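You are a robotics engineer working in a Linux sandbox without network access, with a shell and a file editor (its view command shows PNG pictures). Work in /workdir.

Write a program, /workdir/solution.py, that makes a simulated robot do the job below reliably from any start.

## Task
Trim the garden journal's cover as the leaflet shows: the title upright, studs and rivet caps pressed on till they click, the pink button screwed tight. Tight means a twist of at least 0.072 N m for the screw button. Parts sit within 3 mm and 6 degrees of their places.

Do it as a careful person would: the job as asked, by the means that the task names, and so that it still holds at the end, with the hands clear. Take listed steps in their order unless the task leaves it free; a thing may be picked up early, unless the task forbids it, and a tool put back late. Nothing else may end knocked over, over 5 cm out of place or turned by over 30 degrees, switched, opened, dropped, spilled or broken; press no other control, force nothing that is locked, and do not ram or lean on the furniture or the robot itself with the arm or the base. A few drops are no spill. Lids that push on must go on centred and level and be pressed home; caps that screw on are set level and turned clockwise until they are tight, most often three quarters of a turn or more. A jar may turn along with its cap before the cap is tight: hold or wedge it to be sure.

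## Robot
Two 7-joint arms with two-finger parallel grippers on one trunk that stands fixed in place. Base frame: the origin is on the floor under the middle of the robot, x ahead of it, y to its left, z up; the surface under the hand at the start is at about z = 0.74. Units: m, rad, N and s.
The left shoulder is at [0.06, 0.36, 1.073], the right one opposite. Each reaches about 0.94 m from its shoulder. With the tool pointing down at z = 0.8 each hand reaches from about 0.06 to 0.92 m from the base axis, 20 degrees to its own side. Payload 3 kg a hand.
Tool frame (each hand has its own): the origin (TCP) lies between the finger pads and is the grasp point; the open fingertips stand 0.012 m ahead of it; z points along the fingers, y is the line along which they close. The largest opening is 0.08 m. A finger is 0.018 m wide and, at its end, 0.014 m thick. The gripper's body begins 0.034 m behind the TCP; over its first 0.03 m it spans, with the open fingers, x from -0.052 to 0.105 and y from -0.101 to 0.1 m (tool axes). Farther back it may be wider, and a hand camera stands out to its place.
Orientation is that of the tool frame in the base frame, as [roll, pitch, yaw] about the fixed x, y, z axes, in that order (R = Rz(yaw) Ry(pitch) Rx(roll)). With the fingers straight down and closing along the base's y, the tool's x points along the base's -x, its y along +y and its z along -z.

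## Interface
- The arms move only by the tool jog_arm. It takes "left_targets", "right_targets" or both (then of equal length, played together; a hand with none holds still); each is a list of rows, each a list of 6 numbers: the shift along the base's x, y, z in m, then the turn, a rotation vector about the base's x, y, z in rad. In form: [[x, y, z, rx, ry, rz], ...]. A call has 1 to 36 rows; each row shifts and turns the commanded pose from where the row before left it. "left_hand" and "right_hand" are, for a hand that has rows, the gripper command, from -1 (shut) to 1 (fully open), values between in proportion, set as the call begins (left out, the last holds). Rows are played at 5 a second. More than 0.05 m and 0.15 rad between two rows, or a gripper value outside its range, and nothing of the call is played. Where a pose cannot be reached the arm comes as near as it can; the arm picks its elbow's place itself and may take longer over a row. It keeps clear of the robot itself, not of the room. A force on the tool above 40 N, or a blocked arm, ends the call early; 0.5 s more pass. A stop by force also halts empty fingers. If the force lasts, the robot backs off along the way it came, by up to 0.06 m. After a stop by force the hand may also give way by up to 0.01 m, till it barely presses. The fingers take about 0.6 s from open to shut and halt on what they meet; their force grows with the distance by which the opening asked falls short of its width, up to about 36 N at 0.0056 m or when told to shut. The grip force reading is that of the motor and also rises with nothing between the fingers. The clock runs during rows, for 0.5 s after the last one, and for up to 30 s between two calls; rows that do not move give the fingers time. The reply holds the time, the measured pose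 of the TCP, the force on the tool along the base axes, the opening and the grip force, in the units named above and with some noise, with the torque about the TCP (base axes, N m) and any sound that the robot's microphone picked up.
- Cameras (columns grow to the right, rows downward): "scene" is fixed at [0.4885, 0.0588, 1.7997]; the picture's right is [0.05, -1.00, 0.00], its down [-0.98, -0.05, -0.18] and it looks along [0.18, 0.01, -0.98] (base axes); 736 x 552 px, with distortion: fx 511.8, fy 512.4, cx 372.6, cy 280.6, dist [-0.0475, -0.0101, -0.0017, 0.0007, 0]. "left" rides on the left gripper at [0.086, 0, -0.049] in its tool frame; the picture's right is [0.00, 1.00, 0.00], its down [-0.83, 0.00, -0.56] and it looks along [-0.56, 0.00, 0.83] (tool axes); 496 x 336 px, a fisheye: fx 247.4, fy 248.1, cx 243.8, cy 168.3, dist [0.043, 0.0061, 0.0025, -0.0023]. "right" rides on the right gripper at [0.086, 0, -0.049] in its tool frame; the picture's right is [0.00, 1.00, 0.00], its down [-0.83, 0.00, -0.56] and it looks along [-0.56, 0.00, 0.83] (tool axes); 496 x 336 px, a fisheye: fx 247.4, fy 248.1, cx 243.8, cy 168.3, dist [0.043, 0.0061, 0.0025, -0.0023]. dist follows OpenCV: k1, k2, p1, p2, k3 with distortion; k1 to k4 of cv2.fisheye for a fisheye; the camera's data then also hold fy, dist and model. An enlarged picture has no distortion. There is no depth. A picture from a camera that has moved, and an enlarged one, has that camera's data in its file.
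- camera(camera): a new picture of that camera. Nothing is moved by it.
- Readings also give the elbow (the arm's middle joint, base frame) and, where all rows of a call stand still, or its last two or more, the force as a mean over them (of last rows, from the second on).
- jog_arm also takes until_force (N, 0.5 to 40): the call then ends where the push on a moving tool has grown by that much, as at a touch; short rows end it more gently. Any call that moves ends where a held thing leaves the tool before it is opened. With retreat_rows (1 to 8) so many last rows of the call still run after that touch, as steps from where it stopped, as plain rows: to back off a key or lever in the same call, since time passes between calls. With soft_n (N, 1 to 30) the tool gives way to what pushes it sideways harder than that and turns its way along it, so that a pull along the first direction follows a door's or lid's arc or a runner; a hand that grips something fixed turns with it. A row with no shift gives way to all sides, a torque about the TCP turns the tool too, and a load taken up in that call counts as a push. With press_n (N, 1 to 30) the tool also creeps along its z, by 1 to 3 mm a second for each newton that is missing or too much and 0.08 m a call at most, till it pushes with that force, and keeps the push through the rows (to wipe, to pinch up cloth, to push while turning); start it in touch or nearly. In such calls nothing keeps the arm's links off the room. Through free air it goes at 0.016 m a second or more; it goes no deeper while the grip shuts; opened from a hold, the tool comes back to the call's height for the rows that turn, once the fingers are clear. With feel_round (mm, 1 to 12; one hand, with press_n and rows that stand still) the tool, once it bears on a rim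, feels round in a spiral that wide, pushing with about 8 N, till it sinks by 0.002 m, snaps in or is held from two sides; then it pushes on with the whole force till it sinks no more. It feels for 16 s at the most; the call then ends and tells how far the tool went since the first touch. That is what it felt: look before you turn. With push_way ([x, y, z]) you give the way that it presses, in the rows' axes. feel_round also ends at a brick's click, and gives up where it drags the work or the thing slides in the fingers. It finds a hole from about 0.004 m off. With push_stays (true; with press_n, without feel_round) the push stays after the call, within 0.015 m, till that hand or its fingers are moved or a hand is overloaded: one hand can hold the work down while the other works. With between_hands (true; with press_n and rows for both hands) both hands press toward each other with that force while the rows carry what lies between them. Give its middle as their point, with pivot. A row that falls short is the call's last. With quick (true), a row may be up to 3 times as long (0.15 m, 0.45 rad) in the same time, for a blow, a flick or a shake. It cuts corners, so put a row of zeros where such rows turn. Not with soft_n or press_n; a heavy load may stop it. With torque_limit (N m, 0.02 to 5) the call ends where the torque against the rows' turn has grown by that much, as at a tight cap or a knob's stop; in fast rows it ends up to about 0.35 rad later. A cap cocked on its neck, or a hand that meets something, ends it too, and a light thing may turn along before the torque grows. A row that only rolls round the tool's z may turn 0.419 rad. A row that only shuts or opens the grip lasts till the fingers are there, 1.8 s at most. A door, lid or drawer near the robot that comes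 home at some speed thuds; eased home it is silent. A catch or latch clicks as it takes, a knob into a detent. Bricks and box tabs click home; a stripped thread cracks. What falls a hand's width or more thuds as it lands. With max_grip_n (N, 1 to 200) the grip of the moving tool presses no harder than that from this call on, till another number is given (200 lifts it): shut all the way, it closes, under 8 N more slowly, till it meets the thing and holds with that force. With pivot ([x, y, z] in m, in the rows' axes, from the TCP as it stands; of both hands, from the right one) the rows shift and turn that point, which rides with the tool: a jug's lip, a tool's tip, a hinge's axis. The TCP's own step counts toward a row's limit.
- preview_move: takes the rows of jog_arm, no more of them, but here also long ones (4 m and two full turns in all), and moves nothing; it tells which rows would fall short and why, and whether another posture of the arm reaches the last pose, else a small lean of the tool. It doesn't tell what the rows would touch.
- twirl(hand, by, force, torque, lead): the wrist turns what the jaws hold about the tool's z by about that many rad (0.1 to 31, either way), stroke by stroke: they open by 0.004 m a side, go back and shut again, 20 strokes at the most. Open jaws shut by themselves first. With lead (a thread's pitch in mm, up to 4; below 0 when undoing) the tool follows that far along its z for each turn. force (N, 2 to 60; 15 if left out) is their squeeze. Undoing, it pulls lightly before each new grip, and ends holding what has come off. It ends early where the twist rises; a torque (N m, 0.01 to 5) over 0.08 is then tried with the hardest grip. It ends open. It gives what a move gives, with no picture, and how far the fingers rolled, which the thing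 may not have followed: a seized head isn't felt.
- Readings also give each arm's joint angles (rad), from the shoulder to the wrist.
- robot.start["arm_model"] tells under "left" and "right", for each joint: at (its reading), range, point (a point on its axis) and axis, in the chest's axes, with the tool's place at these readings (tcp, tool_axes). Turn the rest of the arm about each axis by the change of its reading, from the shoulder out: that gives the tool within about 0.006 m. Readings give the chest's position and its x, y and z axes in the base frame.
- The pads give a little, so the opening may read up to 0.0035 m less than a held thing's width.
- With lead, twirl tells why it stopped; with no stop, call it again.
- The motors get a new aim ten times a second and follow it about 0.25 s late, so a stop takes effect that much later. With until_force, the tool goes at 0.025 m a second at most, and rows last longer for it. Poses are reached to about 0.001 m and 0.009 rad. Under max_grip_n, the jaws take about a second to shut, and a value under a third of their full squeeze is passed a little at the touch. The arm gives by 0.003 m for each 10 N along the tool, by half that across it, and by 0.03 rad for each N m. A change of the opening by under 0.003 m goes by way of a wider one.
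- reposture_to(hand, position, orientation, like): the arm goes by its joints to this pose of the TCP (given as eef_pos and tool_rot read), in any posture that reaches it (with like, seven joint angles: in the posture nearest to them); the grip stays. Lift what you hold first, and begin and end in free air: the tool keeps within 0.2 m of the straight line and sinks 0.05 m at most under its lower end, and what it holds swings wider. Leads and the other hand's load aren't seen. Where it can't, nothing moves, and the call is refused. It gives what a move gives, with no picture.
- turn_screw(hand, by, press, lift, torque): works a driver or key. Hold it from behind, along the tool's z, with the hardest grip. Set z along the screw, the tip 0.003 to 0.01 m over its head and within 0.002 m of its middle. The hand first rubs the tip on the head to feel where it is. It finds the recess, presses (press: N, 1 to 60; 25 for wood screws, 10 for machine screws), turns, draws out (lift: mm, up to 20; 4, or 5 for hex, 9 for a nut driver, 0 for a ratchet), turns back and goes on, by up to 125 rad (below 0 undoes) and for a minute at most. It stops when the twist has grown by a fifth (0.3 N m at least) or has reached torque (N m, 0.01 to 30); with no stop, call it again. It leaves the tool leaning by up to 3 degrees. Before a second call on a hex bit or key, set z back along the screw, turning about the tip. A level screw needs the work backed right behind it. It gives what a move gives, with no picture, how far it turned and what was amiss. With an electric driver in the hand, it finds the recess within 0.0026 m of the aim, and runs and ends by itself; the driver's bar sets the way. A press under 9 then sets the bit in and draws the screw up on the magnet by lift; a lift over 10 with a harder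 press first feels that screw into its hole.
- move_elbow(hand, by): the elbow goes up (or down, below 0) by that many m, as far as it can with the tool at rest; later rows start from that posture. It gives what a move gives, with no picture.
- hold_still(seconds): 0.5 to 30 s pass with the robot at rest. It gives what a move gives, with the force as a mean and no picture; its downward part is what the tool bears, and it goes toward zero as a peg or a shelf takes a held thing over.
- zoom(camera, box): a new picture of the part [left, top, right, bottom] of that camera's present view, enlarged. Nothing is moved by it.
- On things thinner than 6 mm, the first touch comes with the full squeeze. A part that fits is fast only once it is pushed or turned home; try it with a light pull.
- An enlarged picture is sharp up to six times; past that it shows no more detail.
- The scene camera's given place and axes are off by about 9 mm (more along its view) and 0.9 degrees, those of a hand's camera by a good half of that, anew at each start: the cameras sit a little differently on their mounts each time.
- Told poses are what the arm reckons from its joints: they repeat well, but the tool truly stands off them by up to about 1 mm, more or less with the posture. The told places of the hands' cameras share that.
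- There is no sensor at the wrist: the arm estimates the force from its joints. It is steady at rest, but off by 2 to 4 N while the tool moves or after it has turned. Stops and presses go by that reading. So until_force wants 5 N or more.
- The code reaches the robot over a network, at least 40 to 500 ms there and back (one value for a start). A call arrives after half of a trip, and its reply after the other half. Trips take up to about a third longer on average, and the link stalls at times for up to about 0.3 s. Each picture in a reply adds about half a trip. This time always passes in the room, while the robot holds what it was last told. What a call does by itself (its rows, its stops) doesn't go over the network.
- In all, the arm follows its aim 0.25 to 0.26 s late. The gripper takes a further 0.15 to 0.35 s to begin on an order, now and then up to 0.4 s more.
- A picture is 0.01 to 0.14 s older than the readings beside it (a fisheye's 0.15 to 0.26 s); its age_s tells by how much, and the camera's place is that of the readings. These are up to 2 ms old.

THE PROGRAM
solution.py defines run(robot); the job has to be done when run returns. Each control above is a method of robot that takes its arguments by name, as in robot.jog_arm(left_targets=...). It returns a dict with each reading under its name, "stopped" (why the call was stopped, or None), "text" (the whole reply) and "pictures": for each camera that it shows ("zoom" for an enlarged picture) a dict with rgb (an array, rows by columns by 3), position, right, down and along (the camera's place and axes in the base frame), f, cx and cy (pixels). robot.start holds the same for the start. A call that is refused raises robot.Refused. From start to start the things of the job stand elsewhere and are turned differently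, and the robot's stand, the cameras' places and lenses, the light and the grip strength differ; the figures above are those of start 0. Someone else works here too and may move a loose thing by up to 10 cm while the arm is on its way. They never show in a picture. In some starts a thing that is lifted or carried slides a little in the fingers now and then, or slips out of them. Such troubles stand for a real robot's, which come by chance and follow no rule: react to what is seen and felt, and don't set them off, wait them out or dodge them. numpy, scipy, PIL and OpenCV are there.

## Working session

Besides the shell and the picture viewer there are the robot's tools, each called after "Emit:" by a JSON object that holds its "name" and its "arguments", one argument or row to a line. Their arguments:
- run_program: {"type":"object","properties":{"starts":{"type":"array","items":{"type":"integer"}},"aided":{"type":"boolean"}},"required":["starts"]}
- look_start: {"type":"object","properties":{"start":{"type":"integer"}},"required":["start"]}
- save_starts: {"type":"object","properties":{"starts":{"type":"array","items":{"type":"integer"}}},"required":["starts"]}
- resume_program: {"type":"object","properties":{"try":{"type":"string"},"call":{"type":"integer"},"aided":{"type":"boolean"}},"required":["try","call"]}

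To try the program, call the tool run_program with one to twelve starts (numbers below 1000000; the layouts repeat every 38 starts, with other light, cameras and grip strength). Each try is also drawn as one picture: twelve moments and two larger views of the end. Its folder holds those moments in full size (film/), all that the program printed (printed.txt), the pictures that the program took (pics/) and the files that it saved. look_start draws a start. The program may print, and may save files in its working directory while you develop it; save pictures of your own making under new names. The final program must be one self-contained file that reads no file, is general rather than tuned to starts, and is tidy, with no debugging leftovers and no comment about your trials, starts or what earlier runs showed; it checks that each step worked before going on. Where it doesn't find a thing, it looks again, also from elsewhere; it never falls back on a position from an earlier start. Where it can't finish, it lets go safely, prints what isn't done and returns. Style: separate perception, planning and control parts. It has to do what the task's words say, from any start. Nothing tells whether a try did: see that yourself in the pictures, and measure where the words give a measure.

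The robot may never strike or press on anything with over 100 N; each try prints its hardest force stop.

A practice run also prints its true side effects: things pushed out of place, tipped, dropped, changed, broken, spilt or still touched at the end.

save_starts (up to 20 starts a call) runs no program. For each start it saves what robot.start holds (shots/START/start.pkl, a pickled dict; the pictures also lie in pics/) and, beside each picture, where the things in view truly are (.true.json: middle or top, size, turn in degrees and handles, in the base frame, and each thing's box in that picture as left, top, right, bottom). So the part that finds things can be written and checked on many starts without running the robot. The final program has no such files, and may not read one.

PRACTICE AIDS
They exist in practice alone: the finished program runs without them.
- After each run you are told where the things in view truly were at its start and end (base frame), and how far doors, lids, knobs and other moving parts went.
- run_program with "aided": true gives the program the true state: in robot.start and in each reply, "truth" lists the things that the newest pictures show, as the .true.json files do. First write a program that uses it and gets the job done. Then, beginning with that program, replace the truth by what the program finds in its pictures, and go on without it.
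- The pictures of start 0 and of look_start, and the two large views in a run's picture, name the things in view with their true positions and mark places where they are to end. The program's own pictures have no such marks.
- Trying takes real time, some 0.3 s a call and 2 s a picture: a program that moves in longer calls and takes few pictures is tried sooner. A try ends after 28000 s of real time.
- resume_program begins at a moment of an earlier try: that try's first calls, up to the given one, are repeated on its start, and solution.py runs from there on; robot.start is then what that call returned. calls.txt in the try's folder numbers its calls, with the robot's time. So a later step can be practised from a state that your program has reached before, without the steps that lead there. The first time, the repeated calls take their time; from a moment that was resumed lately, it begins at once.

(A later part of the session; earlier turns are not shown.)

```bash
cd /workdir; cat src/10_model.py src/20_view.py
```

```text
"""Trim the garden journal's cover as its leaflet shows.

The order is the leaflet's: title card, label frame, key charm, three rivet caps, lace rosette,
copper bezel, screw button, four corner studs. Everything is measured with the two hand cameras,
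which are first calibrated on the robot's own fingers and on the journal's posts.

Sections: shapes, perception, planning, control, the job.
"""
import re
from dataclasses import dataclass, field, replace
from functools import cached_property, lru_cache, partial
from itertools import islice, product

import cv2
import numpy as np
from scipy import ndimage
from scipy.optimize import least_squares
from scipy.spatial.transform import Rotation

# ======================================================================================
# Shapes: frames, and the dimensions of the parts, the journal and the gripper
# ======================================================================================

MM = 1e-3
DEG = np.pi / 180
UP = np.array([0.0, 0.0, 1.0])


def turn(vector):
    """The rotation matrix of a rotation vector."""
    return Rotation.from_rotvec(vector).as_matrix()


def turn_between(first, second):
    """The rotation vector, in the outer frame, that takes one orientation to another."""
    return Rotation.from_matrix(second @ first.T).as_rotvec()


def wrap(angle, period=2 * np.pi):
    return (angle + period / 2) % period - period / 2


def unit(vectors):
    return vectors / np.maximum(np.linalg.norm(vectors, axis=-1, keepdims=True), 1e-12)


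def flat_distance(a, b):
    return float(np.hypot(a[0] - b[0], a[1] - b[1]))


@dataclass(frozen=True, eq=False)
class Pose:
    """A frame: its origin and its axes (columns) in an outer frame."""
    at: np.ndarray
    axes: np.ndarray

    @staticmethod
    def level(at, yaw=0.0):
        return Pose(np.array(at, float), turn(yaw * UP))

    def __matmul__(self, inner):
        return Pose(self.outward(inner.at), self.axes @ inner.axes)

    def inverse(self):
        return Pose(-self.at @ self.axes, self.axes.T)

    def outward(self, points):
        return np.asarray(points) @ self.axes.T + self.at

    def inward(self, points):
        return (np.asarray(points) - self.at) @ self.axes

    def moved(self, shift, rotation=None):
        """Shifted, and turned about its own origin, both along the outer axes."""
        return Pose(self.at + shift, self.axes if rotation is None else turn(rotation) @ self.axes)

    @property
    def yaw(self):
        return float(np.arctan2(self.axes[1, 0], self.axes[0, 0]))

    @property
    def tilt(self):
        return float(np.arccos(np.clip(self.axes[2, 2], -1, 1)))


def circle(radius, x=0.0, y=0.0, corners=36):
    angles = np.linspace(0, 2 * np.pi, corners, endpoint=False)
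    return np.c_[x + radius * np.cos(angles), y + radius * np.sin(angles)]


def rectangle(length, width):
    return np.array([[1, -1], [1, 1], [-1, 1], [-1, -1]]) * [length / 2, width / 2]


def lifted(points, z):
    return np.c_[points, np.broadcast_to(z, len(points))]


def walk_round(corners, count, lengths=None):
    """Evenly spaced points on a closed polygon, and the direction of the side at each."""
    sides = np.roll(corners, -1, axis=0) - corners
    if lengths is None:
        lengths = np.linalg.norm(sides, axis=1)
    ends = np.cumsum(lengths)
    along = (np.arange(count) + 0.5) / count * ends[-1]
    side = np.searchsorted(ends, along)
    share = 1 - (ends[side] - along) / lengths[side]
    return corners[side] + share[:, None] * sides[side], unit(sides[side])


def box_corners(xs, ys, zs):
    return np.array([(x, y, z) for x in xs for y in ys for z in zs], float)


class Knob:
    """A convex solid of revolution, given as (radius, height) pairs in mm from the foot up."""

    def __init__(self, profile):
        self.corners = np.concatenate([lifted(circle(r, corners=48), z) for r, z in profile]) * MM
        self.radius, self.height = np.max(profile, axis=0) * MM
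        self.loops = [circle(self.radius)]
        self.face_height = self.height / 2
        self.flank = max(z for r, z in profile if r * MM == self.radius) * MM

    def edges(self, eye):
        """Points and directions of the silhouette, seen from `eye` in the shape's frame."""
        rays = self.corners - eye
        ahead = unit(rays.mean(axis=0))
        across = unit(np.cross(ahead, np.eye(3)[np.abs(ahead).argmin()]))
        seen = rays @ np.c_[across, np.cross(ahead, across)] / (rays @ ahead)[:, None]
        hull = cv2.convexHull((1000 * seen).astype(np.float32), returnPoints=False).ravel()
        lengths = np.linalg.norm(np.roll(seen[hull], -1, axis=0) - seen[hull], axis=1)
        return walk_round(self.corners[hull], 90, lengths)


class Plate:
    """A flat part, given in mm by its outline, its cut-outs (all anticlockwise) and its thickness."""

    def __init__(self, outline, cutouts, thickness):
        self.loops = [np.array(outline) * MM] + [loop[::-1] * MM for loop in cutouts]
        counts = [np.clip(cv2.arcLength(loop.astype(np.float32), True) / (1.8 * MM), 8, 150) for loop in self.loops]
        samples = [walk_round(loop, int(count)) for loop, count in zip(self.loops, counts)]
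        self.rim = np.concatenate([points for points, _ in samples])
        self.directions = lifted(np.concatenate([ways for _, ways in samples]), 0)
        self.outer = np.arange(len(self.rim)) < len(samples[0][0])
        self.height = self.face_height = self.flank = thickness * MM
        self.radius = float(np.linalg.norm(self.rim, axis=1).max())
        self.corners = np.concatenate([lifted(self.loops[0], z) for z in (0, self.height)])

    def edges(self, eye):
        """The edges of the face that is turned to `eye`, and those of the other face that show."""
        near, far = (self.height, 0.0) if eye[2] > self.height / 2 else (0.0, self.height)
        outwards = self.directions[:, [1, 0]] * [1, -1]
        shows = self.outer & (np.sum(outwards * (eye[:2] - self.rim), axis=1) > 0.15 * np.linalg.norm(eye))
        return (np.concatenate([lifted(self.rim, near), lifted(self.rim[shows], far)]),
                np.concatenate([self.directions, self.directions[shows]]))


def key_outline():
    bow = [(10.4 * np.cos(a), 10.4 * np.sin(a)) for a in np.linspace(14 * DEG, 346 * DEG, 32)]
    side = [(46, 2.3), (46, 9), (50, 9), (50, 2.3), (53, 2.3), (53, 9), (57, 9), (57, 2.3), (61.8, 2.3)]
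    return bow + [(x, -y) for x, y in side] + side[::-1]


def rosette_outline():
    angles = np.linspace(0, 2 * np.pi, 96, endpoint=False)
    return circle(23.5 + 3.5 * np.abs(np.cos(6 * angles)), corners=96)


@dataclass(frozen=True, eq=False)
class Kind:
    """A kind of thing. Its frame lies in its underside, where it is gripped, with x along its length."""
    name: str
    shape: object
    width: float              # between the fingers
    colour: tuple             # as View.colour gives it
    symmetry: float = 0.0     # the turn that leaves it the same; 0 for any turn
    holes: tuple = (0.0,)     # the places of its holes along x

    @property
    def is_knob(self):
        return isinstance(self.shape, Knob)

    @property
    def middle(self):
        return UP * self.shape.height / 2

    @property
    def waist(self):
        """The middle of the upright flank, where the fingers grip."""
        return UP * self.shape.flank / 2


HOLE = 2.6
LABEL_HOLES = [circle(HOLE, x) for x in (-35, 35)]
LACE_HOLES = [circle(1.75, *at) for at in circle(21.2, corners=12)]
WOOD = (-0.05, 0.36, 0.66)
PAPER = (0.4, 0.18, 0.27)
CARD = Kind("title card", Plate(rectangle(84.2, 28.1), LABEL_HOLES, 2.8),
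            28 * MM, (0.45, 0.21, 0.39), 360 * DEG, (-35 * MM, 35 * MM))
FRAME = Kind("label frame", Plate(rectangle(88, 31.8), LABEL_HOLES + [rectangle(54, 19.8)], 3.7),
             32 * MM, (-0.25, 0.41, 1.08), 180 * DEG, (-35 * MM, 35 * MM))
KEY = Kind("key charm", Plate(key_outline(), [circle(HOLE)], 5), 21 * MM, (0.25, 0.19, 0.31), 360 * DEG)
ROSETTE = Kind("lace rosette", Plate(rosette_outline(), [circle(HOLE)] + LACE_HOLES, 4),
               54 * MM, (0.4, 0.25, 0.5), 30 * DEG)
BEZEL = Kind("copper bezel", Plate(circle(16.6), [circle(HOLE)], 5.9), 34 * MM, (-0.4, 0.7, 0.95))
CAP = Kind("rivet cap", Knob([(6, 0), (6, 7.8), (5.2, 9.3), (3.3, 10.5), (0, 11)]), 12 * MM, (-1.35, 0.23, 0.31))
STUD = Kind("corner stud", Knob([(10.1, 0), (10.1, 8), (8.8, 10.1), (5.6, 11.4), (0, 12)]),
            20.5 * MM, (-0.3, 0.38, 1.06))
BUTTON = Kind("screw button", Knob([(10.9, 0), (11.9, 1), (11.9, 10.4), (10.4, 13), (6.5, 15.1), (0, 16)]),
              24 * MM, (0.2, 0.58, 0.33))
BOARD = Kind("peg board", Plate(rectangle(205, 160), [], 8), 160 * MM, WOOD, 180 * DEG)
REST = Kind("charm rest", Plate(rectangle(90, 36), [], 8), 36 * MM, WOOD, 180 * DEG)
HOLDERS = (BOARD, REST)
PLATES = (CARD, FRAME, KEY, ROSETTE, BEZEL)
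KNOBS = (CAP, STUD, BUTTON)
PEG_SHOULDER = 17 * MM                           # the holders carry their plates this high
PEG_TOP = 22 * MM

# The journal's frame lies at the foot of the screw post, x toward its head and y toward its spine.
POSTS = {  # x, y, radius and height in mm
    "screw": (0, 0, 2, 17.5),
    "label, spine side": (59.3, 35, 2, 12.5),
    "label, open side": (59.3, -35, 2, 12.5),
    "key": (-53, 24, 2, 10),
    "upper key guide": (-48.3, -6, 1.5, 7),
    "lower key guide": (-57.7, -6, 1.5, 7),
    "head, spine side": (94.4, 54, 2, 4),
    "head, open side": (94.4, -54, 2, 4),
    "foot, spine side": (-74, 54, 2, 4),
    "foot, open side": (-74, -54, 2, 4),
}
COVER_HEIGHT = 42 * MM                           # above the table
COVER_MIDDLE = np.array([10.2, 4, 0]) * MM
COVER_SIZE = np.array([208, 152]) * MM
TABLE_GUESS = 0.74

FINGERTIP = 12 * MM                              # ahead of the TCP
FULL_OPENING = 80 * MM


def post_foot(name):
    return np.array([*POSTS[name][:2], 0]) * MM


def post_shape(name):
    radius, height = POSTS[name][2:]
    return Knob([(radius, 0), (radius, height - 1.5), (0.6 * radius, height)])


POST_SHAPES = {name: post_shape(name) for name in POSTS}


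@dataclass(frozen=True, eq=False)
class Place:
    """Where a part belongs on the cover."""
    kind: Kind
    posts: tuple
    seat: float = 0.0         # the height of the part's underside above the cover

    @property
    def name(self):
        return f"{self.kind.name} ({' and '.join(self.posts)})"

    @property
    def pose(self):
        """In the journal's frame: the title reads upright and the key points away from the spine."""
        return Pose.level(np.mean([post_foot(name) for name in self.posts], axis=0) + self.seat * UP, -90 * DEG)

    @property
    def rise(self):
        """How far the post stands above the seat."""
        return POST_SHAPES[self.posts[0]].height - self.seat

    @property
    def play(self):
        """How far above its seat the part may lie before it is made fast."""
        return 6 * MM if self.kind.is_knob else 2 * MM


LABEL_POSTS = ("label, spine side", "label, open side")
CORNER_POSTS = ("head, spine side", "head, open side", "foot, spine side", "foot, open side")
STAGES = (  # in the leaflet's order; within a stage the order is free
    [Place(CARD, LABEL_POSTS)],
    [Place(FRAME, LABEL_POSTS, 3 * MM)],
    [Place(KEY, ("key",))],
    [Place(CAP, (name,), 7 * MM) for name in LABEL_POSTS] + [Place(CAP, ("key",), 5 * MM)],
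    [Place(ROSETTE, ("screw",))],
    [Place(BEZEL, ("screw",), 4 * MM)],
    [Place(BUTTON, ("screw",), 10 * MM)],
    [Place(STUD, (name,)) for name in CORNER_POSTS],
)


def finger_pieces(opening):
    """Convex pieces of both fingers, as corners in the tool frame."""
    pad = box_corners((-9, 9), (-1, 14.5), (-5.3, 12))
    shank = np.r_[box_corners((-9, 9), (8, 16), (-5,)), box_corners((-10.5, 10.5), (18, 26), (-22,))]
    root = box_corners((-10.5, 10.5), (10, 26), (-22, -36))
    return [(piece * MM + [0, opening / 2, 0]) * [1, side, 1] for piece in (pad, shank, root) for side in (1, -1)]


# ======================================================================================
# Perception
# ======================================================================================

def sample(image, pixels):
    """The image's values at sub-pixel places; 0 outside it."""
    places = np.nan_to_num(pixels).reshape(-1, 2).astype(np.float32)
    padded = np.concatenate([places, np.zeros((-len(places) % 512 or 512, 2), np.float32)])
    values = cv2.remap(image, padded.reshape(-1, 512, 2), None, cv2.INTER_LINEAR)
    return values.reshape(len(padded), -1)[:len(places)].reshape(pixels.shape[:-1] + image.shape[2:])


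def blur(image, sigma):
    return cv2.GaussianBlur(image, (0, 0), sigma)


def largest_patch(mask):
    labels, count = ndimage.label(mask)
    return labels == 1 + np.bincount(labels.ravel())[1:].argmax() if count else mask


def tones_of(rgb):
    """Logarithmic lightness, red against green, and yellow against blue."""
    red, green, blue = np.moveaxis(np.log(rgb.astype(np.float32) + 8), -1, 0)
    return np.stack([(red + green + blue) / 3, red - green, (red + green) / 2 - blue], axis=-1)


class Camera:
    """A hand's camera: its lens, its place on the tool and how the table looks to it."""

    def __init__(self, picture, tool):
        self.lens = picture
        axes = Rotation.from_matrix(np.c_[picture["right"], picture["down"], picture["along"]]).as_matrix()
        self.given_mount = self.mount = tool.inverse() @ Pose(np.array(picture["position"]), axes)
        self.table_tones = np.zeros(3, np.float32)

    def box_round(self, point, half):
        """The square of the fisheye picture round a point of the tool frame, for an enlargement."""
        ray = self.mount.inward(point)
        angle = np.arctan2(np.hypot(*ray[:2]), ray[2])
        bent = angle * (1 + sum(k * angle ** (2 * i + 2) for i, k in enumerate(self.lens["dist"])))
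        middle = unit(ray[:2]) * bent * [self.lens["f"], self.lens["fy"]] + [self.lens["cx"], self.lens["cy"]]
        size = np.array(self.lens["rgb"].shape[1::-1])
        half = min(int(half * self.lens["f"]), size.min() // 2)
        middle = np.clip(middle, half, size - half).astype(int)
        return [int(v) for v in (*(middle - half), *(middle + half))]


class View:
    """An enlarged picture of a hand's camera, with the tool's pose and opening at that time."""

    def __init__(self, picture, camera, tool, opening, load=()):
        self.rgb = picture["rgb"]
        self.focal = picture["f"]
        self.centre = np.array([picture["cx"], picture["cy"]])
        self.camera, self.tool, self.opening, self.load = camera, tool, opening, load
        self._clear, self._slopes = {}, {}

    @property
    def pose(self):
        return self.tool @ self.camera.mount

    def project(self, points, pose=None):
        local = (pose or self.pose).inward(points)
        return local[..., :2] / np.maximum(local[..., 2:], 5 * MM) * self.focal + self.centre

    def on_plane(self, pixels, z):
        """Where the rays of these pixels meet the level plane at height z."""
        pose = self.pose
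        rays = lifted((np.atleast_2d(pixels) - self.centre) / self.focal, 1) @ pose.axes.T
        return pose.at + rays * (z - pose.at[2]) / np.minimum(rays[:, 2:], -1e-3)

    def scale_at(self, point):
        """Pixels per metre at a point."""
        return self.focal / max(self.pose.inward(point)[2], 0.02)

    @cached_property
    def tones(self):
        return tones_of(self.rgb)

    @property
    def colour(self):
        """The tones relative to the table's, which takes out the camera's colour cast."""
        return blur(self.tones, 0.8) - self.camera.table_tones

    @property
    def clear(self):
        """1 where the picture shows the room, 0 where the hand or its load is in the way."""
        if self.camera.mount not in self._clear:
            hidden = np.zeros(self.rgb.shape[:2], np.uint8)
            body = box_corners((-28, 28), (-102, 102), (-33, -60)) * MM
            for piece in [*finger_pieces(self.opening), body, *self.load]:
                corners = self.project(piece, self.camera.mount)
                cv2.fillConvexPoly(hidden, cv2.convexHull(np.round(corners).astype(np.int32)), 1)
            hidden[[0, -1]] = hidden[:, [0, -1]] = 1
            margin = 2 * int(1.5 + self.focal / 250) + 1
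            self._clear = {self.camera.mount: 1 - cv2.dilate(hidden, np.ones((margin, margin))).astype(np.float32)}
        return self._clear[self.camera.mount]

    def shows(self, points):
        return sample(self.clear, self.project(points)) > 0.99

    def slopes(self, sigma):
        """How the tones change to the right and downward, scaled to the height of a step."""
        sigma = round(sigma, 1)
        if sigma not in self._slopes:
            smooth = blur(self.tones * np.float32([0.7, 1.6, 1.2]), sigma) * np.float32(2.5 * np.hypot(sigma, 1.0))
            self._slopes = {sigma: [cv2.Sobel(smooth, cv2.CV_32F, dx, 1 - dx, scale=1 / 8) for dx in (1, 0)]}
        return self._slopes[sigma]

    def trace(self, points, directions, pose=None):
        """The pixels of points on edges, and the edges' normals in the picture."""
        pixels = self.project(points, pose)
        along = unit(self.project(points + 0.1 * MM * directions, pose) - pixels)
        return pixels, along[..., ::-1] * [1, -1]


def edge_strength(slopes, pixels, normals):
    """The step in tone across an edge, less any step along it."""
    right, down = (sample(slope, pixels) for slope in slopes)
    nx, ny = normals[..., :1].astype(np.float32), normals[..., 1:].astype(np.float32)
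    across = np.linalg.norm(right * nx + down * ny, axis=-1)
    return np.maximum(across - np.linalg.norm(down * nx - right * ny, axis=-1), 0)


def nearest_edges(slopes, pixels, normals, reach):
    """For each pixel, how far along its normal the likeliest edge lies, and that edge's strength."""
    offsets = np.linspace(-reach, reach, 2 * int(min(2 * reach, 20)) + 1)
    strength = edge_strength(slopes, pixels[:, None] + offsets[:, None] * normals[:, None], normals[:, None])
    before, here, after = strength[:, :-2], strength[:, 1:-1], strength[:, 2:]
    peaks = np.where((here > before) & (here >= after), here, 0)
    best = np.argmax(np.sqrt(peaks) * np.exp(-(offsets[1:-1] / reach) ** 2), axis=1)
    before, here, after, peak = (v[np.arange(len(best)), best] for v in (before, here, after, peaks))
    fraction = np.clip(0.5 * (after - before) / np.maximum(2 * here - before - after, 1e-6), -0.5, 0.5)
    return offsets[best + 1] + fraction * (offsets[1] - offsets[0]), peak


# ---------------------------------------------------------------- fitting a shape's edges

FAINT_EDGE = 0.05


@dataclass
class Fit:
    pose: Pose
    support: float      # the share of the edges in view that lie on an edge of the picture
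    in_view: float      # the share of the edges that are in view


def world_edges(view, shape, pose):
    points, directions = shape.edges(pose.inward(view.pose.at))
    return pose.outward(points), directions @ pose.axes.T


def edge_scores(view, shape, poses, shifts, blur_by):
    """How well each pose, moved by each shift, lays the shape's edges on those of the picture."""
    slopes = view.slopes(max(0.8, blur_by * view.scale_at(poses[0].at + shifts.mean(axis=0))))
    scores = []
    for pose in poses:
        points, directions = world_edges(view, shape, pose.moved(shifts.mean(axis=0)))
        some = slice(None, None, max(1, len(points) // 60))
        _, normals = view.trace(points[some], directions[some])
        pixels = view.project(points[some] + (shifts - shifts.mean(axis=0))[:, None])
        strength, clear = edge_strength(slopes, pixels, normals), sample(view.clear, pixels)
        scores.append(np.sum(clear * strength / (strength + 0.15), axis=1)
                      / np.maximum(clear.sum(axis=1), 0.25 * clear.shape[1]))
    return np.array(scores)


def grid(reach, step, first=(1, 0, 0), second=(0, 1, 0)):
    """Shifts on a square grid in the plane of two directions."""
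    ticks = np.arange(-round(reach / step), round(reach / step) + 1) * step
    return np.array([a * np.array(first) + b * np.array(second) for a in ticks for b in ticks])


def best_start(view, shape, poses, shifts, blur_by):
    scores = edge_scores(view, shape, poses, shifts, blur_by)
    which, shift = np.unravel_index(scores.argmax(), scores.shape)
    return poses[which].moved(shifts[shift])


def fit_edges(views, shape, start, freedom, reach=1.5 * MM, expected=None, axes=np.eye(3)):
    """Refine a shape's pose on the edges of one or more views.

    `freedom` holds the standard deviations of three shifts and three turns along `axes`,
    from the `expected` pose (the start, unless it is given).
    """
    pose, expected = start, expected or start
    stiffness = 1 / np.maximum(freedom, 1e-6) ** 2
    nudges = np.kron(np.diag([0.1 * MM, 0.002]), axes.T)
    for window, rounds in ((reach, 3), (max(reach / 2.5, 0.5 * MM), 3), (0.4 * MM, 2)):
        scales = [view.scale_at(pose.at) for view in views]
        slopes = [view.slopes(max(0.8, 0.25 * window * scale)) for view, scale in zip(views, scales)]
        for _ in range(rounds):
            drift = np.r_[(pose.at - expected.at) @ axes, turn_between(expected.axes, pose.axes) @ axes]
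            normal, pull = np.diag(stiffness), -stiffness * drift
            on_edge, shown = [], []
            for view, scale, slope in zip(views, scales, slopes):
                points, directions = world_edges(view, shape, pose)
                pixels, normals = view.trace(points, directions)
                span = max(2.0, window * scale)
                gaps, strength = nearest_edges(slope, pixels, normals, span)
                clear = sample(view.clear, pixels) > 0.99
                found = clear & (sample(view.clear, pixels + gaps[:, None] * normals) > 0.5) & (strength > FAINT_EDGE)
                weights = found * strength / (strength + 0.15) / ((0.35 * span) ** 2 + gaps ** 2) / 4
                local = pose.inward(points)
                rates = np.stack([np.sum((view.project(pose.moved(n[:3], n[3:]).outward(local)) - pixels) * normals,
                                         axis=1) / np.linalg.norm(n) for n in nudges], axis=1)
                normal = normal + rates.T @ (weights[:, None] * rates)
                pull = pull + rates.T @ (weights * gaps)
                on_edge.extend(found & (np.abs(gaps) < max(1.0, 0.25 * MM * scale)))
                shown.extend(clear)
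            step = np.linalg.solve(normal, pull)
            pose = pose.moved(axes @ step[:3], axes @ step[3:])
    return Fit(pose, sum(on_edge) / max(sum(shown), 8), float(np.mean(shown)))
```

```bash
cd /workdir; cat src/22_journal.py src/24_scene.py
```

```text
# ---------------------------------------------------------------- the journal and the calibration

def finger_seams(opening):
    """Points and directions (tool frame) on the sharp borders of the dark finger pads."""
    lines = [((9, 9.41, -4.5), (9, 9.41, 7)), ((8, 8.37, -5.2), (-8, 8.37, -5.2)),
             ((-9, 1, -5.14), (-9, 7, -5.29)), ((8, 1, 10.43), (8, 8, 10.6))]
    points = np.concatenate([np.linspace(a, b, 10) for a, b in lines]) * MM + [0, opening / 2, 0]
    directions = np.repeat([unit(np.subtract(b, a)) for a, b in lines], 10, axis=0)
    return np.r_[points, points * [1, -1, 1]], np.r_[directions, directions * [1, -1, 1]]


def mount_on_fingers(view):
    """Find the fingers in a view. Returns a function: how far (px) a camera mount puts them off."""
    points, directions = finger_seams(view.opening)
    given = view.camera.given_mount
    _, normals = view.trace(points, directions, given)
    shifts = np.concatenate([grid(15 * MM, 1 * MM, given.axes[:, 0], given.axes[:, 1]) + depth * unit(given.at)
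                             for depth in np.arange(-18, 19, 2) * MM])
    strength = edge_strength(view.slopes(3.0), view.project(points[::2] + shifts[:, None], given), normals[::2])
    mount = given.moved(-shifts[np.mean(strength / (strength + 0.3), axis=1).argmax()])
    for sigma, reach in ((2.0, 8), (1.0, 4), (1.0, 3)):
        pixels, normals = view.trace(points, directions, mount)
        gaps, strength = nearest_edges(view.slopes(sigma), pixels, normals, reach)

        def misfit(trial, seen=pixels + gaps[:, None] * normals, normals=normals, found=strength > FAINT_EDGE):
            return np.sum((view.project(points, trial) - seen) * normals, axis=1)[found]

        step = least_squares(lambda x: np.r_[misfit(mount.moved(x[:3], x[3:])), x[3:] / (0.5 * DEG)],
                             np.zeros(6), loss="soft_l1", x_scale=MM).x
        mount = mount.moved(step[:3], step[3:])
    return misfit if np.sum(np.abs(misfit(mount)) < 1.5) > 0.6 * len(points) else None


def green_mask(view):
    colour = view.colour
    return (colour[..., 2] > 0.3) & (colour[..., 1] < 0.05) & (view.clear > 0)


def brass_marks(view, journal):
    """The middles and areas of the small brass-coloured patches on the cover."""
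    scale = view.scale_at(journal.at)
    brass = blur(0.75 * view.tones[..., 1] + 0.5 * view.tones[..., 2], max(0.6, 0.15 * MM * scale))
    green = green_mask(view)
    if green.sum() < 500:
        return np.zeros((0, 2)), np.zeros(0)
    brass -= np.median(brass[green])
    patches = ndimage.binary_fill_holes(brass > 0.22) & ~ndimage.binary_opening(green & (brass < 0.15), iterations=3)
    labels, count = ndimage.label(patches)
    inner = ndimage.binary_erosion(patches)
    weights = np.where(inner, 1, np.clip((brass - 0.1) / 0.3, 0, 1))
    labels = ndimage.grey_dilation(labels, size=3)
    numbers = np.arange(1, count + 1)
    middles = np.array(ndimage.center_of_mass(weights, labels, numbers)).reshape(-1, 2)[:, ::-1]
    return middles, np.array(ndimage.sum(weights, labels, numbers))


def post_image(view, journal, name):
    """The middle and the area of a bare post's silhouette."""
    corners = view.project(journal.outward(POST_SHAPES[name].corners + post_foot(name)))
    moments = cv2.moments(cv2.convexHull(corners.astype(np.float32)))
    area = max(moments["m00"], 1e-6)
    return np.array([moments["m10"], moments["m01"]]) / area, area


def post_middle(name):
    return post_foot(name) + UP * POST_SHAPES[name].height / 2


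def match_posts(view, journal, names, reach):
    """The pixels at which the named bare posts' middles are seen, if within `reach` of their places."""
    marks, areas = brass_marks(view, journal)
    scale = view.scale_at(journal.at)
    offers = {}
    for name in names:
        middle, area = post_image(view, journal, name)
        alike = (areas > 0.6 * area) & (areas < 1.9 * area) & (np.linalg.norm(marks - middle, axis=1) < reach * scale)
        if alike.any() and view.shows(journal.outward(POST_SHAPES[name].corners[::6] + post_foot(name))).all():
            offers[name] = marks[alike] - middle
    best = {}
    for common in [offset for offsets in offers.values() for offset in offsets]:
        nearest = {name: offsets[np.linalg.norm(offsets - common, axis=1).argmin()] for name, offsets in offers.items()}
        agreeing = {name: offset for name, offset in nearest.items()
                    if np.linalg.norm(offset - common) < 0.3 * reach * scale}
        if len(agreeing) > len(best):
            best = agreeing
    return {name: view.project(journal.outward(post_middle(name))) + offset for name, offset in best.items()}


def post_misfit(view, journal, seen, camera_pose=None):
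    places = journal.outward(np.reshape([post_middle(name) for name in seen], (-1, 3)))
    return (view.project(places, camera_pose) - np.reshape(list(seen.values()), (-1, 2))).ravel()


def find_journal(views, table):
    """The journal's rough pose, from the view that shows most of its green cover and red spine."""
    best, least_error = None, 30 * MM
    for view in views:
        cover = largest_patch(ndimage.binary_opening(green_mask(view), iterations=2))
        if not cover.any():
            continue
        places = view.on_plane(np.argwhere(cover)[:, ::-1], table + COVER_HEIGHT)
        middle, size, angle = cv2.minAreaRect(places[:, :2].astype(np.float32))
        error = abs(max(size) - COVER_SIZE[0]) + abs(min(size) - (COVER_SIZE[1] - 10 * MM))
        if error < least_error:
            yaw = (angle + (0 if size[0] > size[1] else 90)) * DEG
            both = [Pose.level([*middle, table + COVER_HEIGHT], yaw + half) for half in (0, np.pi)]
            spine = box_corners(range(-80, 81, 20), (74, 76, 78), (0,)) * MM
            redness = [np.median(sample(view.colour, view.project(pose.outward(spine)))[:, 1]) for pose in both]
            best, least_error = both[int(np.argmax(redness))] @ Pose.level([-COVER_MIDDLE[0], MM, 0]), error
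    return best


def refine_journal(view, journal, names, reach, freedom):
    """Move the journal's pose onto the posts in one view; `freedom` is for x, y, z and yaw."""
    seen = match_posts(view, journal, names, reach)
    noise = max(0.3, 0.08 * MM * view.scale_at(journal.at))

    def residuals(x):
        return np.r_[post_misfit(view, journal.moved(x[:3], x[3] * UP), seen) / noise, x / freedom]

    x = least_squares(residuals, np.zeros(4), loss="soft_l1", f_scale=2, x_scale=MM).x
    return journal.moved(x[:3], x[3] * UP), list(seen)


def calibrate(finger_view, journal_views, journal):
    """Set the camera's true mount and return the journal's pose as this arm reckons it, or None."""
    camera = finger_view.camera
    finger_misfit = mount_on_fingers(finger_view)
    if finger_misfit is None:
        return None
    given = camera.given_mount
    camera.mount = given.moved(least_squares(lambda x: finger_misfit(given.moved(x)), np.zeros(3), x_scale=MM).x)
    middle = Pose.level([COVER_MIDDLE[0], -MM, 0])
    guesses = [journal, journal @ middle @ Pose.level(np.zeros(3), np.pi) @ middle.inverse()]
    loose = np.array([10 * MM, 10 * MM, 5 * MM, 3 * DEG])
    journal, _ = max((refine_journal(view, guess, POSTS, 15 * MM, loose) for guess in guesses for view in journal_views),
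                     key=lambda result: len(result[1]))
    seen = [match_posts(view, journal, POSTS, 7 * MM) for view in journal_views]
    if sum(len(posts) >= 6 for posts in seen) < 2:
        return None

    def post_residuals(x):
        mount, placed = given.moved(x[:3], x[3:6]), journal.moved(x[6:9], x[9] * UP)
        return np.concatenate([post_misfit(view, placed, posts, view.tool.moved(slack) @ mount)
                               for view, posts, slack in zip(journal_views, seen, x[10:].reshape(-1, 3))])

    def residuals(x):
        return np.r_[finger_misfit(given.moved(x[:3], x[3:6])) / 1.5, post_residuals(x) / 0.25,
                     x[3:6] / DEG, x[10:] / (0.3 * MM)]

    x = least_squares(residuals, np.zeros(10 + 3 * len(seen)), loss="soft_l1", x_scale=MM).x
    if np.median(np.abs(post_residuals(x))) > 0.5:
        return None
    camera.mount = given.moved(x[:3], x[3:6])
    return journal.moved(x[6:9], x[9] * UP)


# ---------------------------------------------------------------- what is known of the table

WORK_AREA = np.array([[0.32, -0.62], [1.02, 0.66]])
LEAFLET_WIDTH = 0.42
LEAFLET_LEAN = 27 * DEG


@dataclass(eq=False)
class Thing:
    """A loose part or a holder."""
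    kind: Kind
    pose: Pose
    score: float = 1.0

    @property
    def middle(self):
        return self.pose.outward(self.kind.middle)

    @property
    def corners(self):
        return self.pose.outward(self.kind.shape.corners)

    def spans(self, point):
        """Whether a point lies over or under the thing."""
        hull = cv2.convexHull((self.corners[:, :2] / MM).astype(np.float32))
        return cv2.pointPolygonTest(hull, tuple(point[:2] / MM), False) >= 0


def nearest(things, point, within):
    """The thing nearest to a point, if there is one within a distance."""
    near = [thing for thing in things if flat_distance(thing.middle, point) < within]
    return min(near, key=lambda thing: flat_distance(thing.middle, point), default=None)


class Relief:
    """The height of whatever stands on the table, on a grid."""
    CELL = 2 * MM
    CORNER = np.array([0.1, -0.85])
    SIZE = np.array([560, 850])

    def __init__(self, table):
        self.heights = np.full(self.SIZE[::-1], table, np.float32)

    def add(self, corners):
        """Raise the relief under a solid to that solid's top."""
        hull = cv2.convexHull(np.round(16 * (corners[:, :2] - self.CORNER) / self.CELL).astype(np.int32))
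        solid = cv2.fillConvexPoly(np.zeros_like(self.heights), hull, float(corners[:, 2].max()), shift=4)
        np.maximum(self.heights, solid, out=self.heights)

    @cached_property
    def near(self):
        """With a margin for the fingers."""
        return cv2.dilate(self.heights, cv2.getStructuringElement(cv2.MORPH_ELLIPSE, (3, 3)))

    @cached_property
    def wide(self):
        """With a margin for the rest of the hand."""
        return cv2.dilate(self.heights, np.ones((5, 5)))

    def room_over(self, level):
        """For each cell, how far it is to the nearest thing that stands above a level."""
        return cv2.distanceTransform((self.heights < level + MM).astype(np.uint8), cv2.DIST_L2, 5) * self.CELL

    def under(self, points, heights=None):
        cells = np.clip(np.round((points[..., :2] - self.CORNER) / self.CELL), 0, self.SIZE - 1).astype(int)
        return (self.heights if heights is None else heights)[cells[..., 1], cells[..., 0]]

    def hides(self, point, eye):
        """Whether something blocks the line of sight from an eye to a point."""
        ray = np.linspace(point, eye, 100)
        return np.any(self.under(ray) > np.maximum(ray[:, 2], self.under(point)) + 2 * MM)


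@dataclass
class Scene:
    journal: Pose
    leaflet: list = field(default_factory=list)     # as solids
    things: list = field(default_factory=list)
    fitted: list = field(default_factory=list)      # the places that hold their parts

    @property
    def table(self):
        return self.journal.at[2] - COVER_HEIGHT

    @property
    def bare_posts(self):
        taken = {name for place in self.fitted for name in place.posts}
        return [name for name in POSTS if name not in taken and not ("key" in taken and "key" in name)]

    def all_of(self, *kinds):
        return [thing for thing in self.things if thing.kind in kinds]

    def lacks(self, kind):
        """Whether fewer loose parts of a kind are known than are still needed."""
        needed = [place for stage in STAGES for place in stage if place.kind is kind and place not in self.fitted]
        return len(self.all_of(kind)) < len(needed)

    def is_on(self, part, place, play):
        """Whether a part lies level and rightly turned on a place's posts, at most `play` above its seat."""
        error = (self.journal @ place.pose).inverse() @ part.pose
        return (np.hypot(*error.at[:2]) < 2.5 * MM and -3 * MM < error.at[2] < play
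                and error.tilt * part.kind.shape.radius < 3 * MM
                and abs(wrap(error.yaw, part.kind.symmetry or 1e-6)) < 4.5 * DEG)

    def forget(self, thing):
        self.things = [other for other in self.things if other is not thing]

    def note(self, thing):
        """Add a thing in place of any earlier sighting of it."""
        same_within = 0.8 * thing.kind.width if thing.kind in (CAP, STUD) else np.inf
        for other in self.all_of(thing.kind):
            if flat_distance(other.middle, thing.middle) < same_within:
                self.forget(other)
        self.things.append(thing)

    def relief(self, things=None, pick=None, place=None):
        """The relief with the given things or all, less the part to be picked and the posts to be used."""
        relief = Relief(self.table)
        book_and_cradle = [(COVER_SIZE / MM + 1, 0), ((229, 173), -14), ((278, 26), -32)]
        for size, top in book_and_cradle:
            relief.add(self.journal.outward(lifted(rectangle(*size), top) * MM + COVER_MIDDLE))
        for name in set(POSTS) - set(place.posts if place else ()):
            relief.add(self.journal.outward(POST_SHAPES[name].corners + post_foot(name)))
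        for done in self.fitted:
            if not (place and done.posts == place.posts and done.kind.width < place.kind.width):
                relief.add((self.journal @ done.pose).outward(done.kind.shape.corners))
        for solid in self.leaflet:
            relief.add(solid)
        for thing in self.things if things is None else things:
            if thing.kind in HOLDERS and not (pick and thing.spans(pick.middle)):
                relief.add(lifted(thing.corners[:, :2], self.table + PEG_TOP))
            elif thing is not pick:
                relief.add(thing.corners)
        return relief

    def scan(self, views, kind, heights=None):
        """Note the things of a kind that the views show, at their usual height above the table or near these."""
        slack = 0 if heights is None else 4 * MM
        relief = self.relief([holder for holder in self.all_of(*HOLDERS) if holder.kind is not kind])
        taken = [(self.journal @ place.pose).at for place in self.fitted if place.kind is kind]
        found = [thing for height in heights or [PEG_SHOULDER if kind in PLATES else 0] for view in views
                 for thing in spot(view, kind, self.table + height, slack, relief)
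                 if all(flat_distance(thing.middle, at) > 0.7 * kind.width for at in taken)]
        for thing in sorted(found, key=lambda thing: thing.score):
            self.note(thing)
        return [thing for thing in found if thing in self.things]


# ---------------------------------------------------------------- finding things

def likeness(view, colour, spread=(0.6, 0.11, 0.2)):
    """For each pixel, from 0 to 1, how like the given colour it is."""
    off = (view.colour - np.float32(colour)) / np.float32(spread)
    return np.exp(-0.5 * np.einsum("ijk,ijk->ij", off, off)) * view.clear


def bare_table(view):
    return likeness(view, (0, 0, 0), (1.5, 0.09, 0.12))


def level_grid(low, high, z, cell):
    """Points of a level plane, in rows along x."""
    xs, ys = np.meshgrid(*(np.arange(a, max(b, a + cell), cell) for a, b in zip(low, high)))
    return np.dstack([xs, ys, np.full(xs.shape, z)])


def find_leaflet(views, table):
    """The standing leaflet, found by its foot, as a flight of steps that covers its slope."""
    cell = 2 * MM
    places = level_grid((0.72, -0.5), (1.1, 0.7), table, cell)
    paper = np.any([sample(likeness(view, PAPER, (0.5, 0.06, 0.08)), view.project(places)) > 0.5 for view in views], 0)
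    bare = np.any([sample(bare_table(view), view.project(places)) > 0.6 for view in views], 0)
    sheet = largest_patch(ndimage.binary_opening(ndimage.binary_closing(paper & ~bare, iterations=4), iterations=12))
    foot = places[np.arange(len(sheet)), sheet.argmax(axis=1)][sheet.any(axis=1)]
    if len(foot) * cell < LEAFLET_WIDTH / 3:
        return []
    lines = [Pose.level(point, yaw * DEG) for point in foot[::5] for yaw in np.arange(-20, 20, 0.25)]
    offsets = np.array([line.inward(foot)[:, 0] for line in lines])
    line = lines[np.sum(np.exp(-(offsets / cell) ** 2) - (offsets < -3 * cell), axis=1).argmax()]
    local = line.inward(foot)
    low, high = np.percentile(local[local[:, 0] < 30 * MM, 1], [0, 100])
    ends = (min(low, high - LEAFLET_WIDTH) - cell, max(high, low + LEAFLET_WIDTH) + cell)
    return [line.outward(box_corners(((top - 10 * MM) * np.tan(LEAFLET_LEAN), 0.2), ends, (top,)))
            for top in np.arange(4, 271, 4) * MM]


def stencil(shape, yaw, cell):
    """A filter that takes the mean over a shape's face, less the mean over a band round it."""
    half, fine = int(shape.radius / cell) + 4, 4
    image = np.zeros((fine * (2 * half + 1),) * 2, np.float32)
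    loops = [loop @ turn(yaw * UP)[:2, :2].T / cell + half + 0.5 for loop in shape.loops]
    cv2.fillPoly(image, [np.round(fine * loop - 0.5).astype(np.int32) for loop in loops], 1)
    inside = cv2.resize(image, None, fx=1 / fine, fy=1 / fine, interpolation=cv2.INTER_AREA)
    band = cv2.dilate(inside, cv2.getStructuringElement(cv2.MORPH_ELLIPSE, (7, 7))) - cv2.dilate(inside, None)
    return inside / inside.sum() - band / band.sum()


def spot(view, kind, level, slack, relief):
    """The things of a kind that a view shows with their undersides at `level`, where the relief bears that out."""
    shape = kind.shape
    cell = max(1.5 * MM, kind.width / 20)
    bearing = np.abs(relief.heights - level) < 11 * MM
    ground = relief.CORNER + relief.CELL * np.argwhere(bearing)[:, ::-1]
    if not len(ground):
        return []
    border = view.on_plane(np.array([[0, 0], [0, 1], [1, 0], [1, 1]]) * view.rgb.shape[1::-1], level)[:, :2]
    low = np.max([area.min(axis=0) for area in (WORK_AREA, ground, border)], axis=0)
    high = np.min([area.max(axis=0) for area in (WORK_AREA, ground, border)], axis=0)
    if np.any(high <= low):
        return []
    margin = shape.radius + 4 * cell
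    places = level_grid(low - margin, high + margin, level + shape.face_height, cell)
    chart = sample(blur(likeness(view, kind.colour), 0.4 * cell * view.scale_at(places.mean(axis=(0, 1)))),
                   view.project(places))
    turns = max(1, round(kind.symmetry * shape.radius / (4 * cell)))
    yaws = np.arange(turns) * kind.symmetry / turns
    contrasts = np.dstack([cv2.filter2D(chart, -1, stencil(shape, yaw, cell), borderType=cv2.BORDER_CONSTANT)
                           for yaw in yaws])
    contrast = contrasts.max(axis=-1) * np.all((places[..., :2] >= low) & (places[..., :2] <= high), axis=-1)
    peaks = np.argwhere((contrast == ndimage.maximum_filter(contrast, int(kind.width / cell))) & (contrast > 0.25))
    peaks = [peak for peak in map(tuple, peaks)
             if relief.under(places[peak], bearing) and not relief.hides(places[peak], view.pose.at)]
    found = []
    for peak in sorted(peaks, key=lambda peak: -contrast[peak])[:8 if kind.is_knob else 3]:
        guesses = [Pose.level([*places[peak][:2], level], yaws[contrasts[peak].argmax()] + share * kind.symmetry / turns)
                   for share in (np.linspace(-1, 1, 9) if kind.symmetry else [0])]
        start = best_start(view, shape, guesses, grid(2 * cell, cell / 2), cell / 3)
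        tilt = slack / shape.radius
        fit = fit_edges([view], shape, start, [cell + slack, cell + slack, slack, tilt, tilt, 3 * DEG], cell + slack / 2)
        if fit.in_view > 0.6 and fit.support > (0.7 if kind.is_knob else 0.55):
            found.append(Thing(kind, fit.pose, contrast[peak] * fit.support))
    return found


# ---------------------------------------------------------------- measuring a part closely

def title_ink(view, pose):
    """How much ink a card has along the baseline of its title, and at the height of the tall letters."""
    strips = [box_corners(np.arange(-14, 14, 0.2), side * np.arange(2.6, 4.3, 0.4), (3,)) * MM for side in (-1, 1)]
    lightness = [sample(view.tones, view.project(pose.outward(strip)))[:, 0] for strip in strips]
    return [np.percentile(strip, 75) - strip.mean() for strip in lightness]


def about_middle(kind, pose, rotation):
    """A part's pose, turned about its middle by a rotation vector of the outer frame."""
    middle = Pose.level(kind.middle)
    return (pose @ middle).moved(0, rotation) @ middle.inverse()


def attitudes(kind, pose):
    """The poses that a part seen from afar may really have, the likeliest first."""
    if kind.is_knob:
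        upright = Pose.level(pose.outward(kind.middle) - kind.middle)
        tipped = [np.zeros(3), (0, np.pi, 0), *lifted(circle(np.pi / 2, corners=12), 0)]
        return [about_middle(kind, upright, rotation) for rotation in tipped]
    if kind is KEY:
        return [pose, pose @ Pose.level([53 * MM, 0, 0], np.pi)]
    return [pose]


def measure(views, thing, slack=3 * MM):
    """Fit a part on close views from different sides. `slack` is the doubt about its height."""
    kind = thing.kind
    freedom = [3 * MM + slack, 3 * MM + slack, slack, *[slack / kind.shape.radius / 2] * 2, 5 * DEG]
    best = None
    for guess in attitudes(kind, thing.pose):
        guess = best_start(views[0], kind.shape, [guess], grid(3 * MM, 0.5 * MM), 0.4 * MM)
        sight = unit(guess.at - views[0].pose.at)
        guess = best_start(views[-1], kind.shape, [guess], np.linspace(-3, 3, 25)[:, None] * slack * sight, 0.4 * MM)
        fit = fit_edges(views, kind.shape, guess, freedom)
        if best is None or fit.support > best.support + (0.25 if kind.is_knob else 0.03):
            best = fit
    if best.support < 0.5 or best.in_view < 0.4:
        return None
    if kind is CARD:
        baseline, top = title_ink(views[0], best.pose)
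        if top > baseline:
            return Thing(kind, best.pose @ Pose.level(np.zeros(3), np.pi), best.support)
    return Thing(kind, best.pose, best.support)


def measure_in_hand(view, kind, held):
    """A held part's pose in the tool frame, or None. It may have slid down, turned or dipped since `held`."""
    expected = view.tool @ held
    closing = view.tool.axes[:, 1]
    across = unit(np.cross(closing, UP))
    spins = np.arange(-15, 16, 3) * DEG if kind in (KEY, ROSETTE) else [0]
    dips = [0] if kind.is_knob else np.arange(-15, 16, 3) * DEG
    guesses = [about_middle(kind, expected, spin * expected.axes[:, 2] + dip * closing)
               for spin, dip in product(spins, dips)]
    shifts = np.array([down * -UP + aside * across for down, aside in product(np.arange(-1.5, 7, 0.5), range(-3, 4))])
    start = best_start(view, kind.shape, guesses, shifts * MM, 0.4 * MM)
    loose = 1 if kind.is_knob else 4
    fit = fit_edges([view], kind.shape, start, [0.4 * MM * loose, 0.2 * MM, 2 * MM, DEG, 2 * DEG * loose, 8 * DEG],
                    MM, expected, np.c_[across, np.cross(UP, across), UP])
    return view.tool.inverse() @ fit.pose if fit.support > 0.45 else None
```

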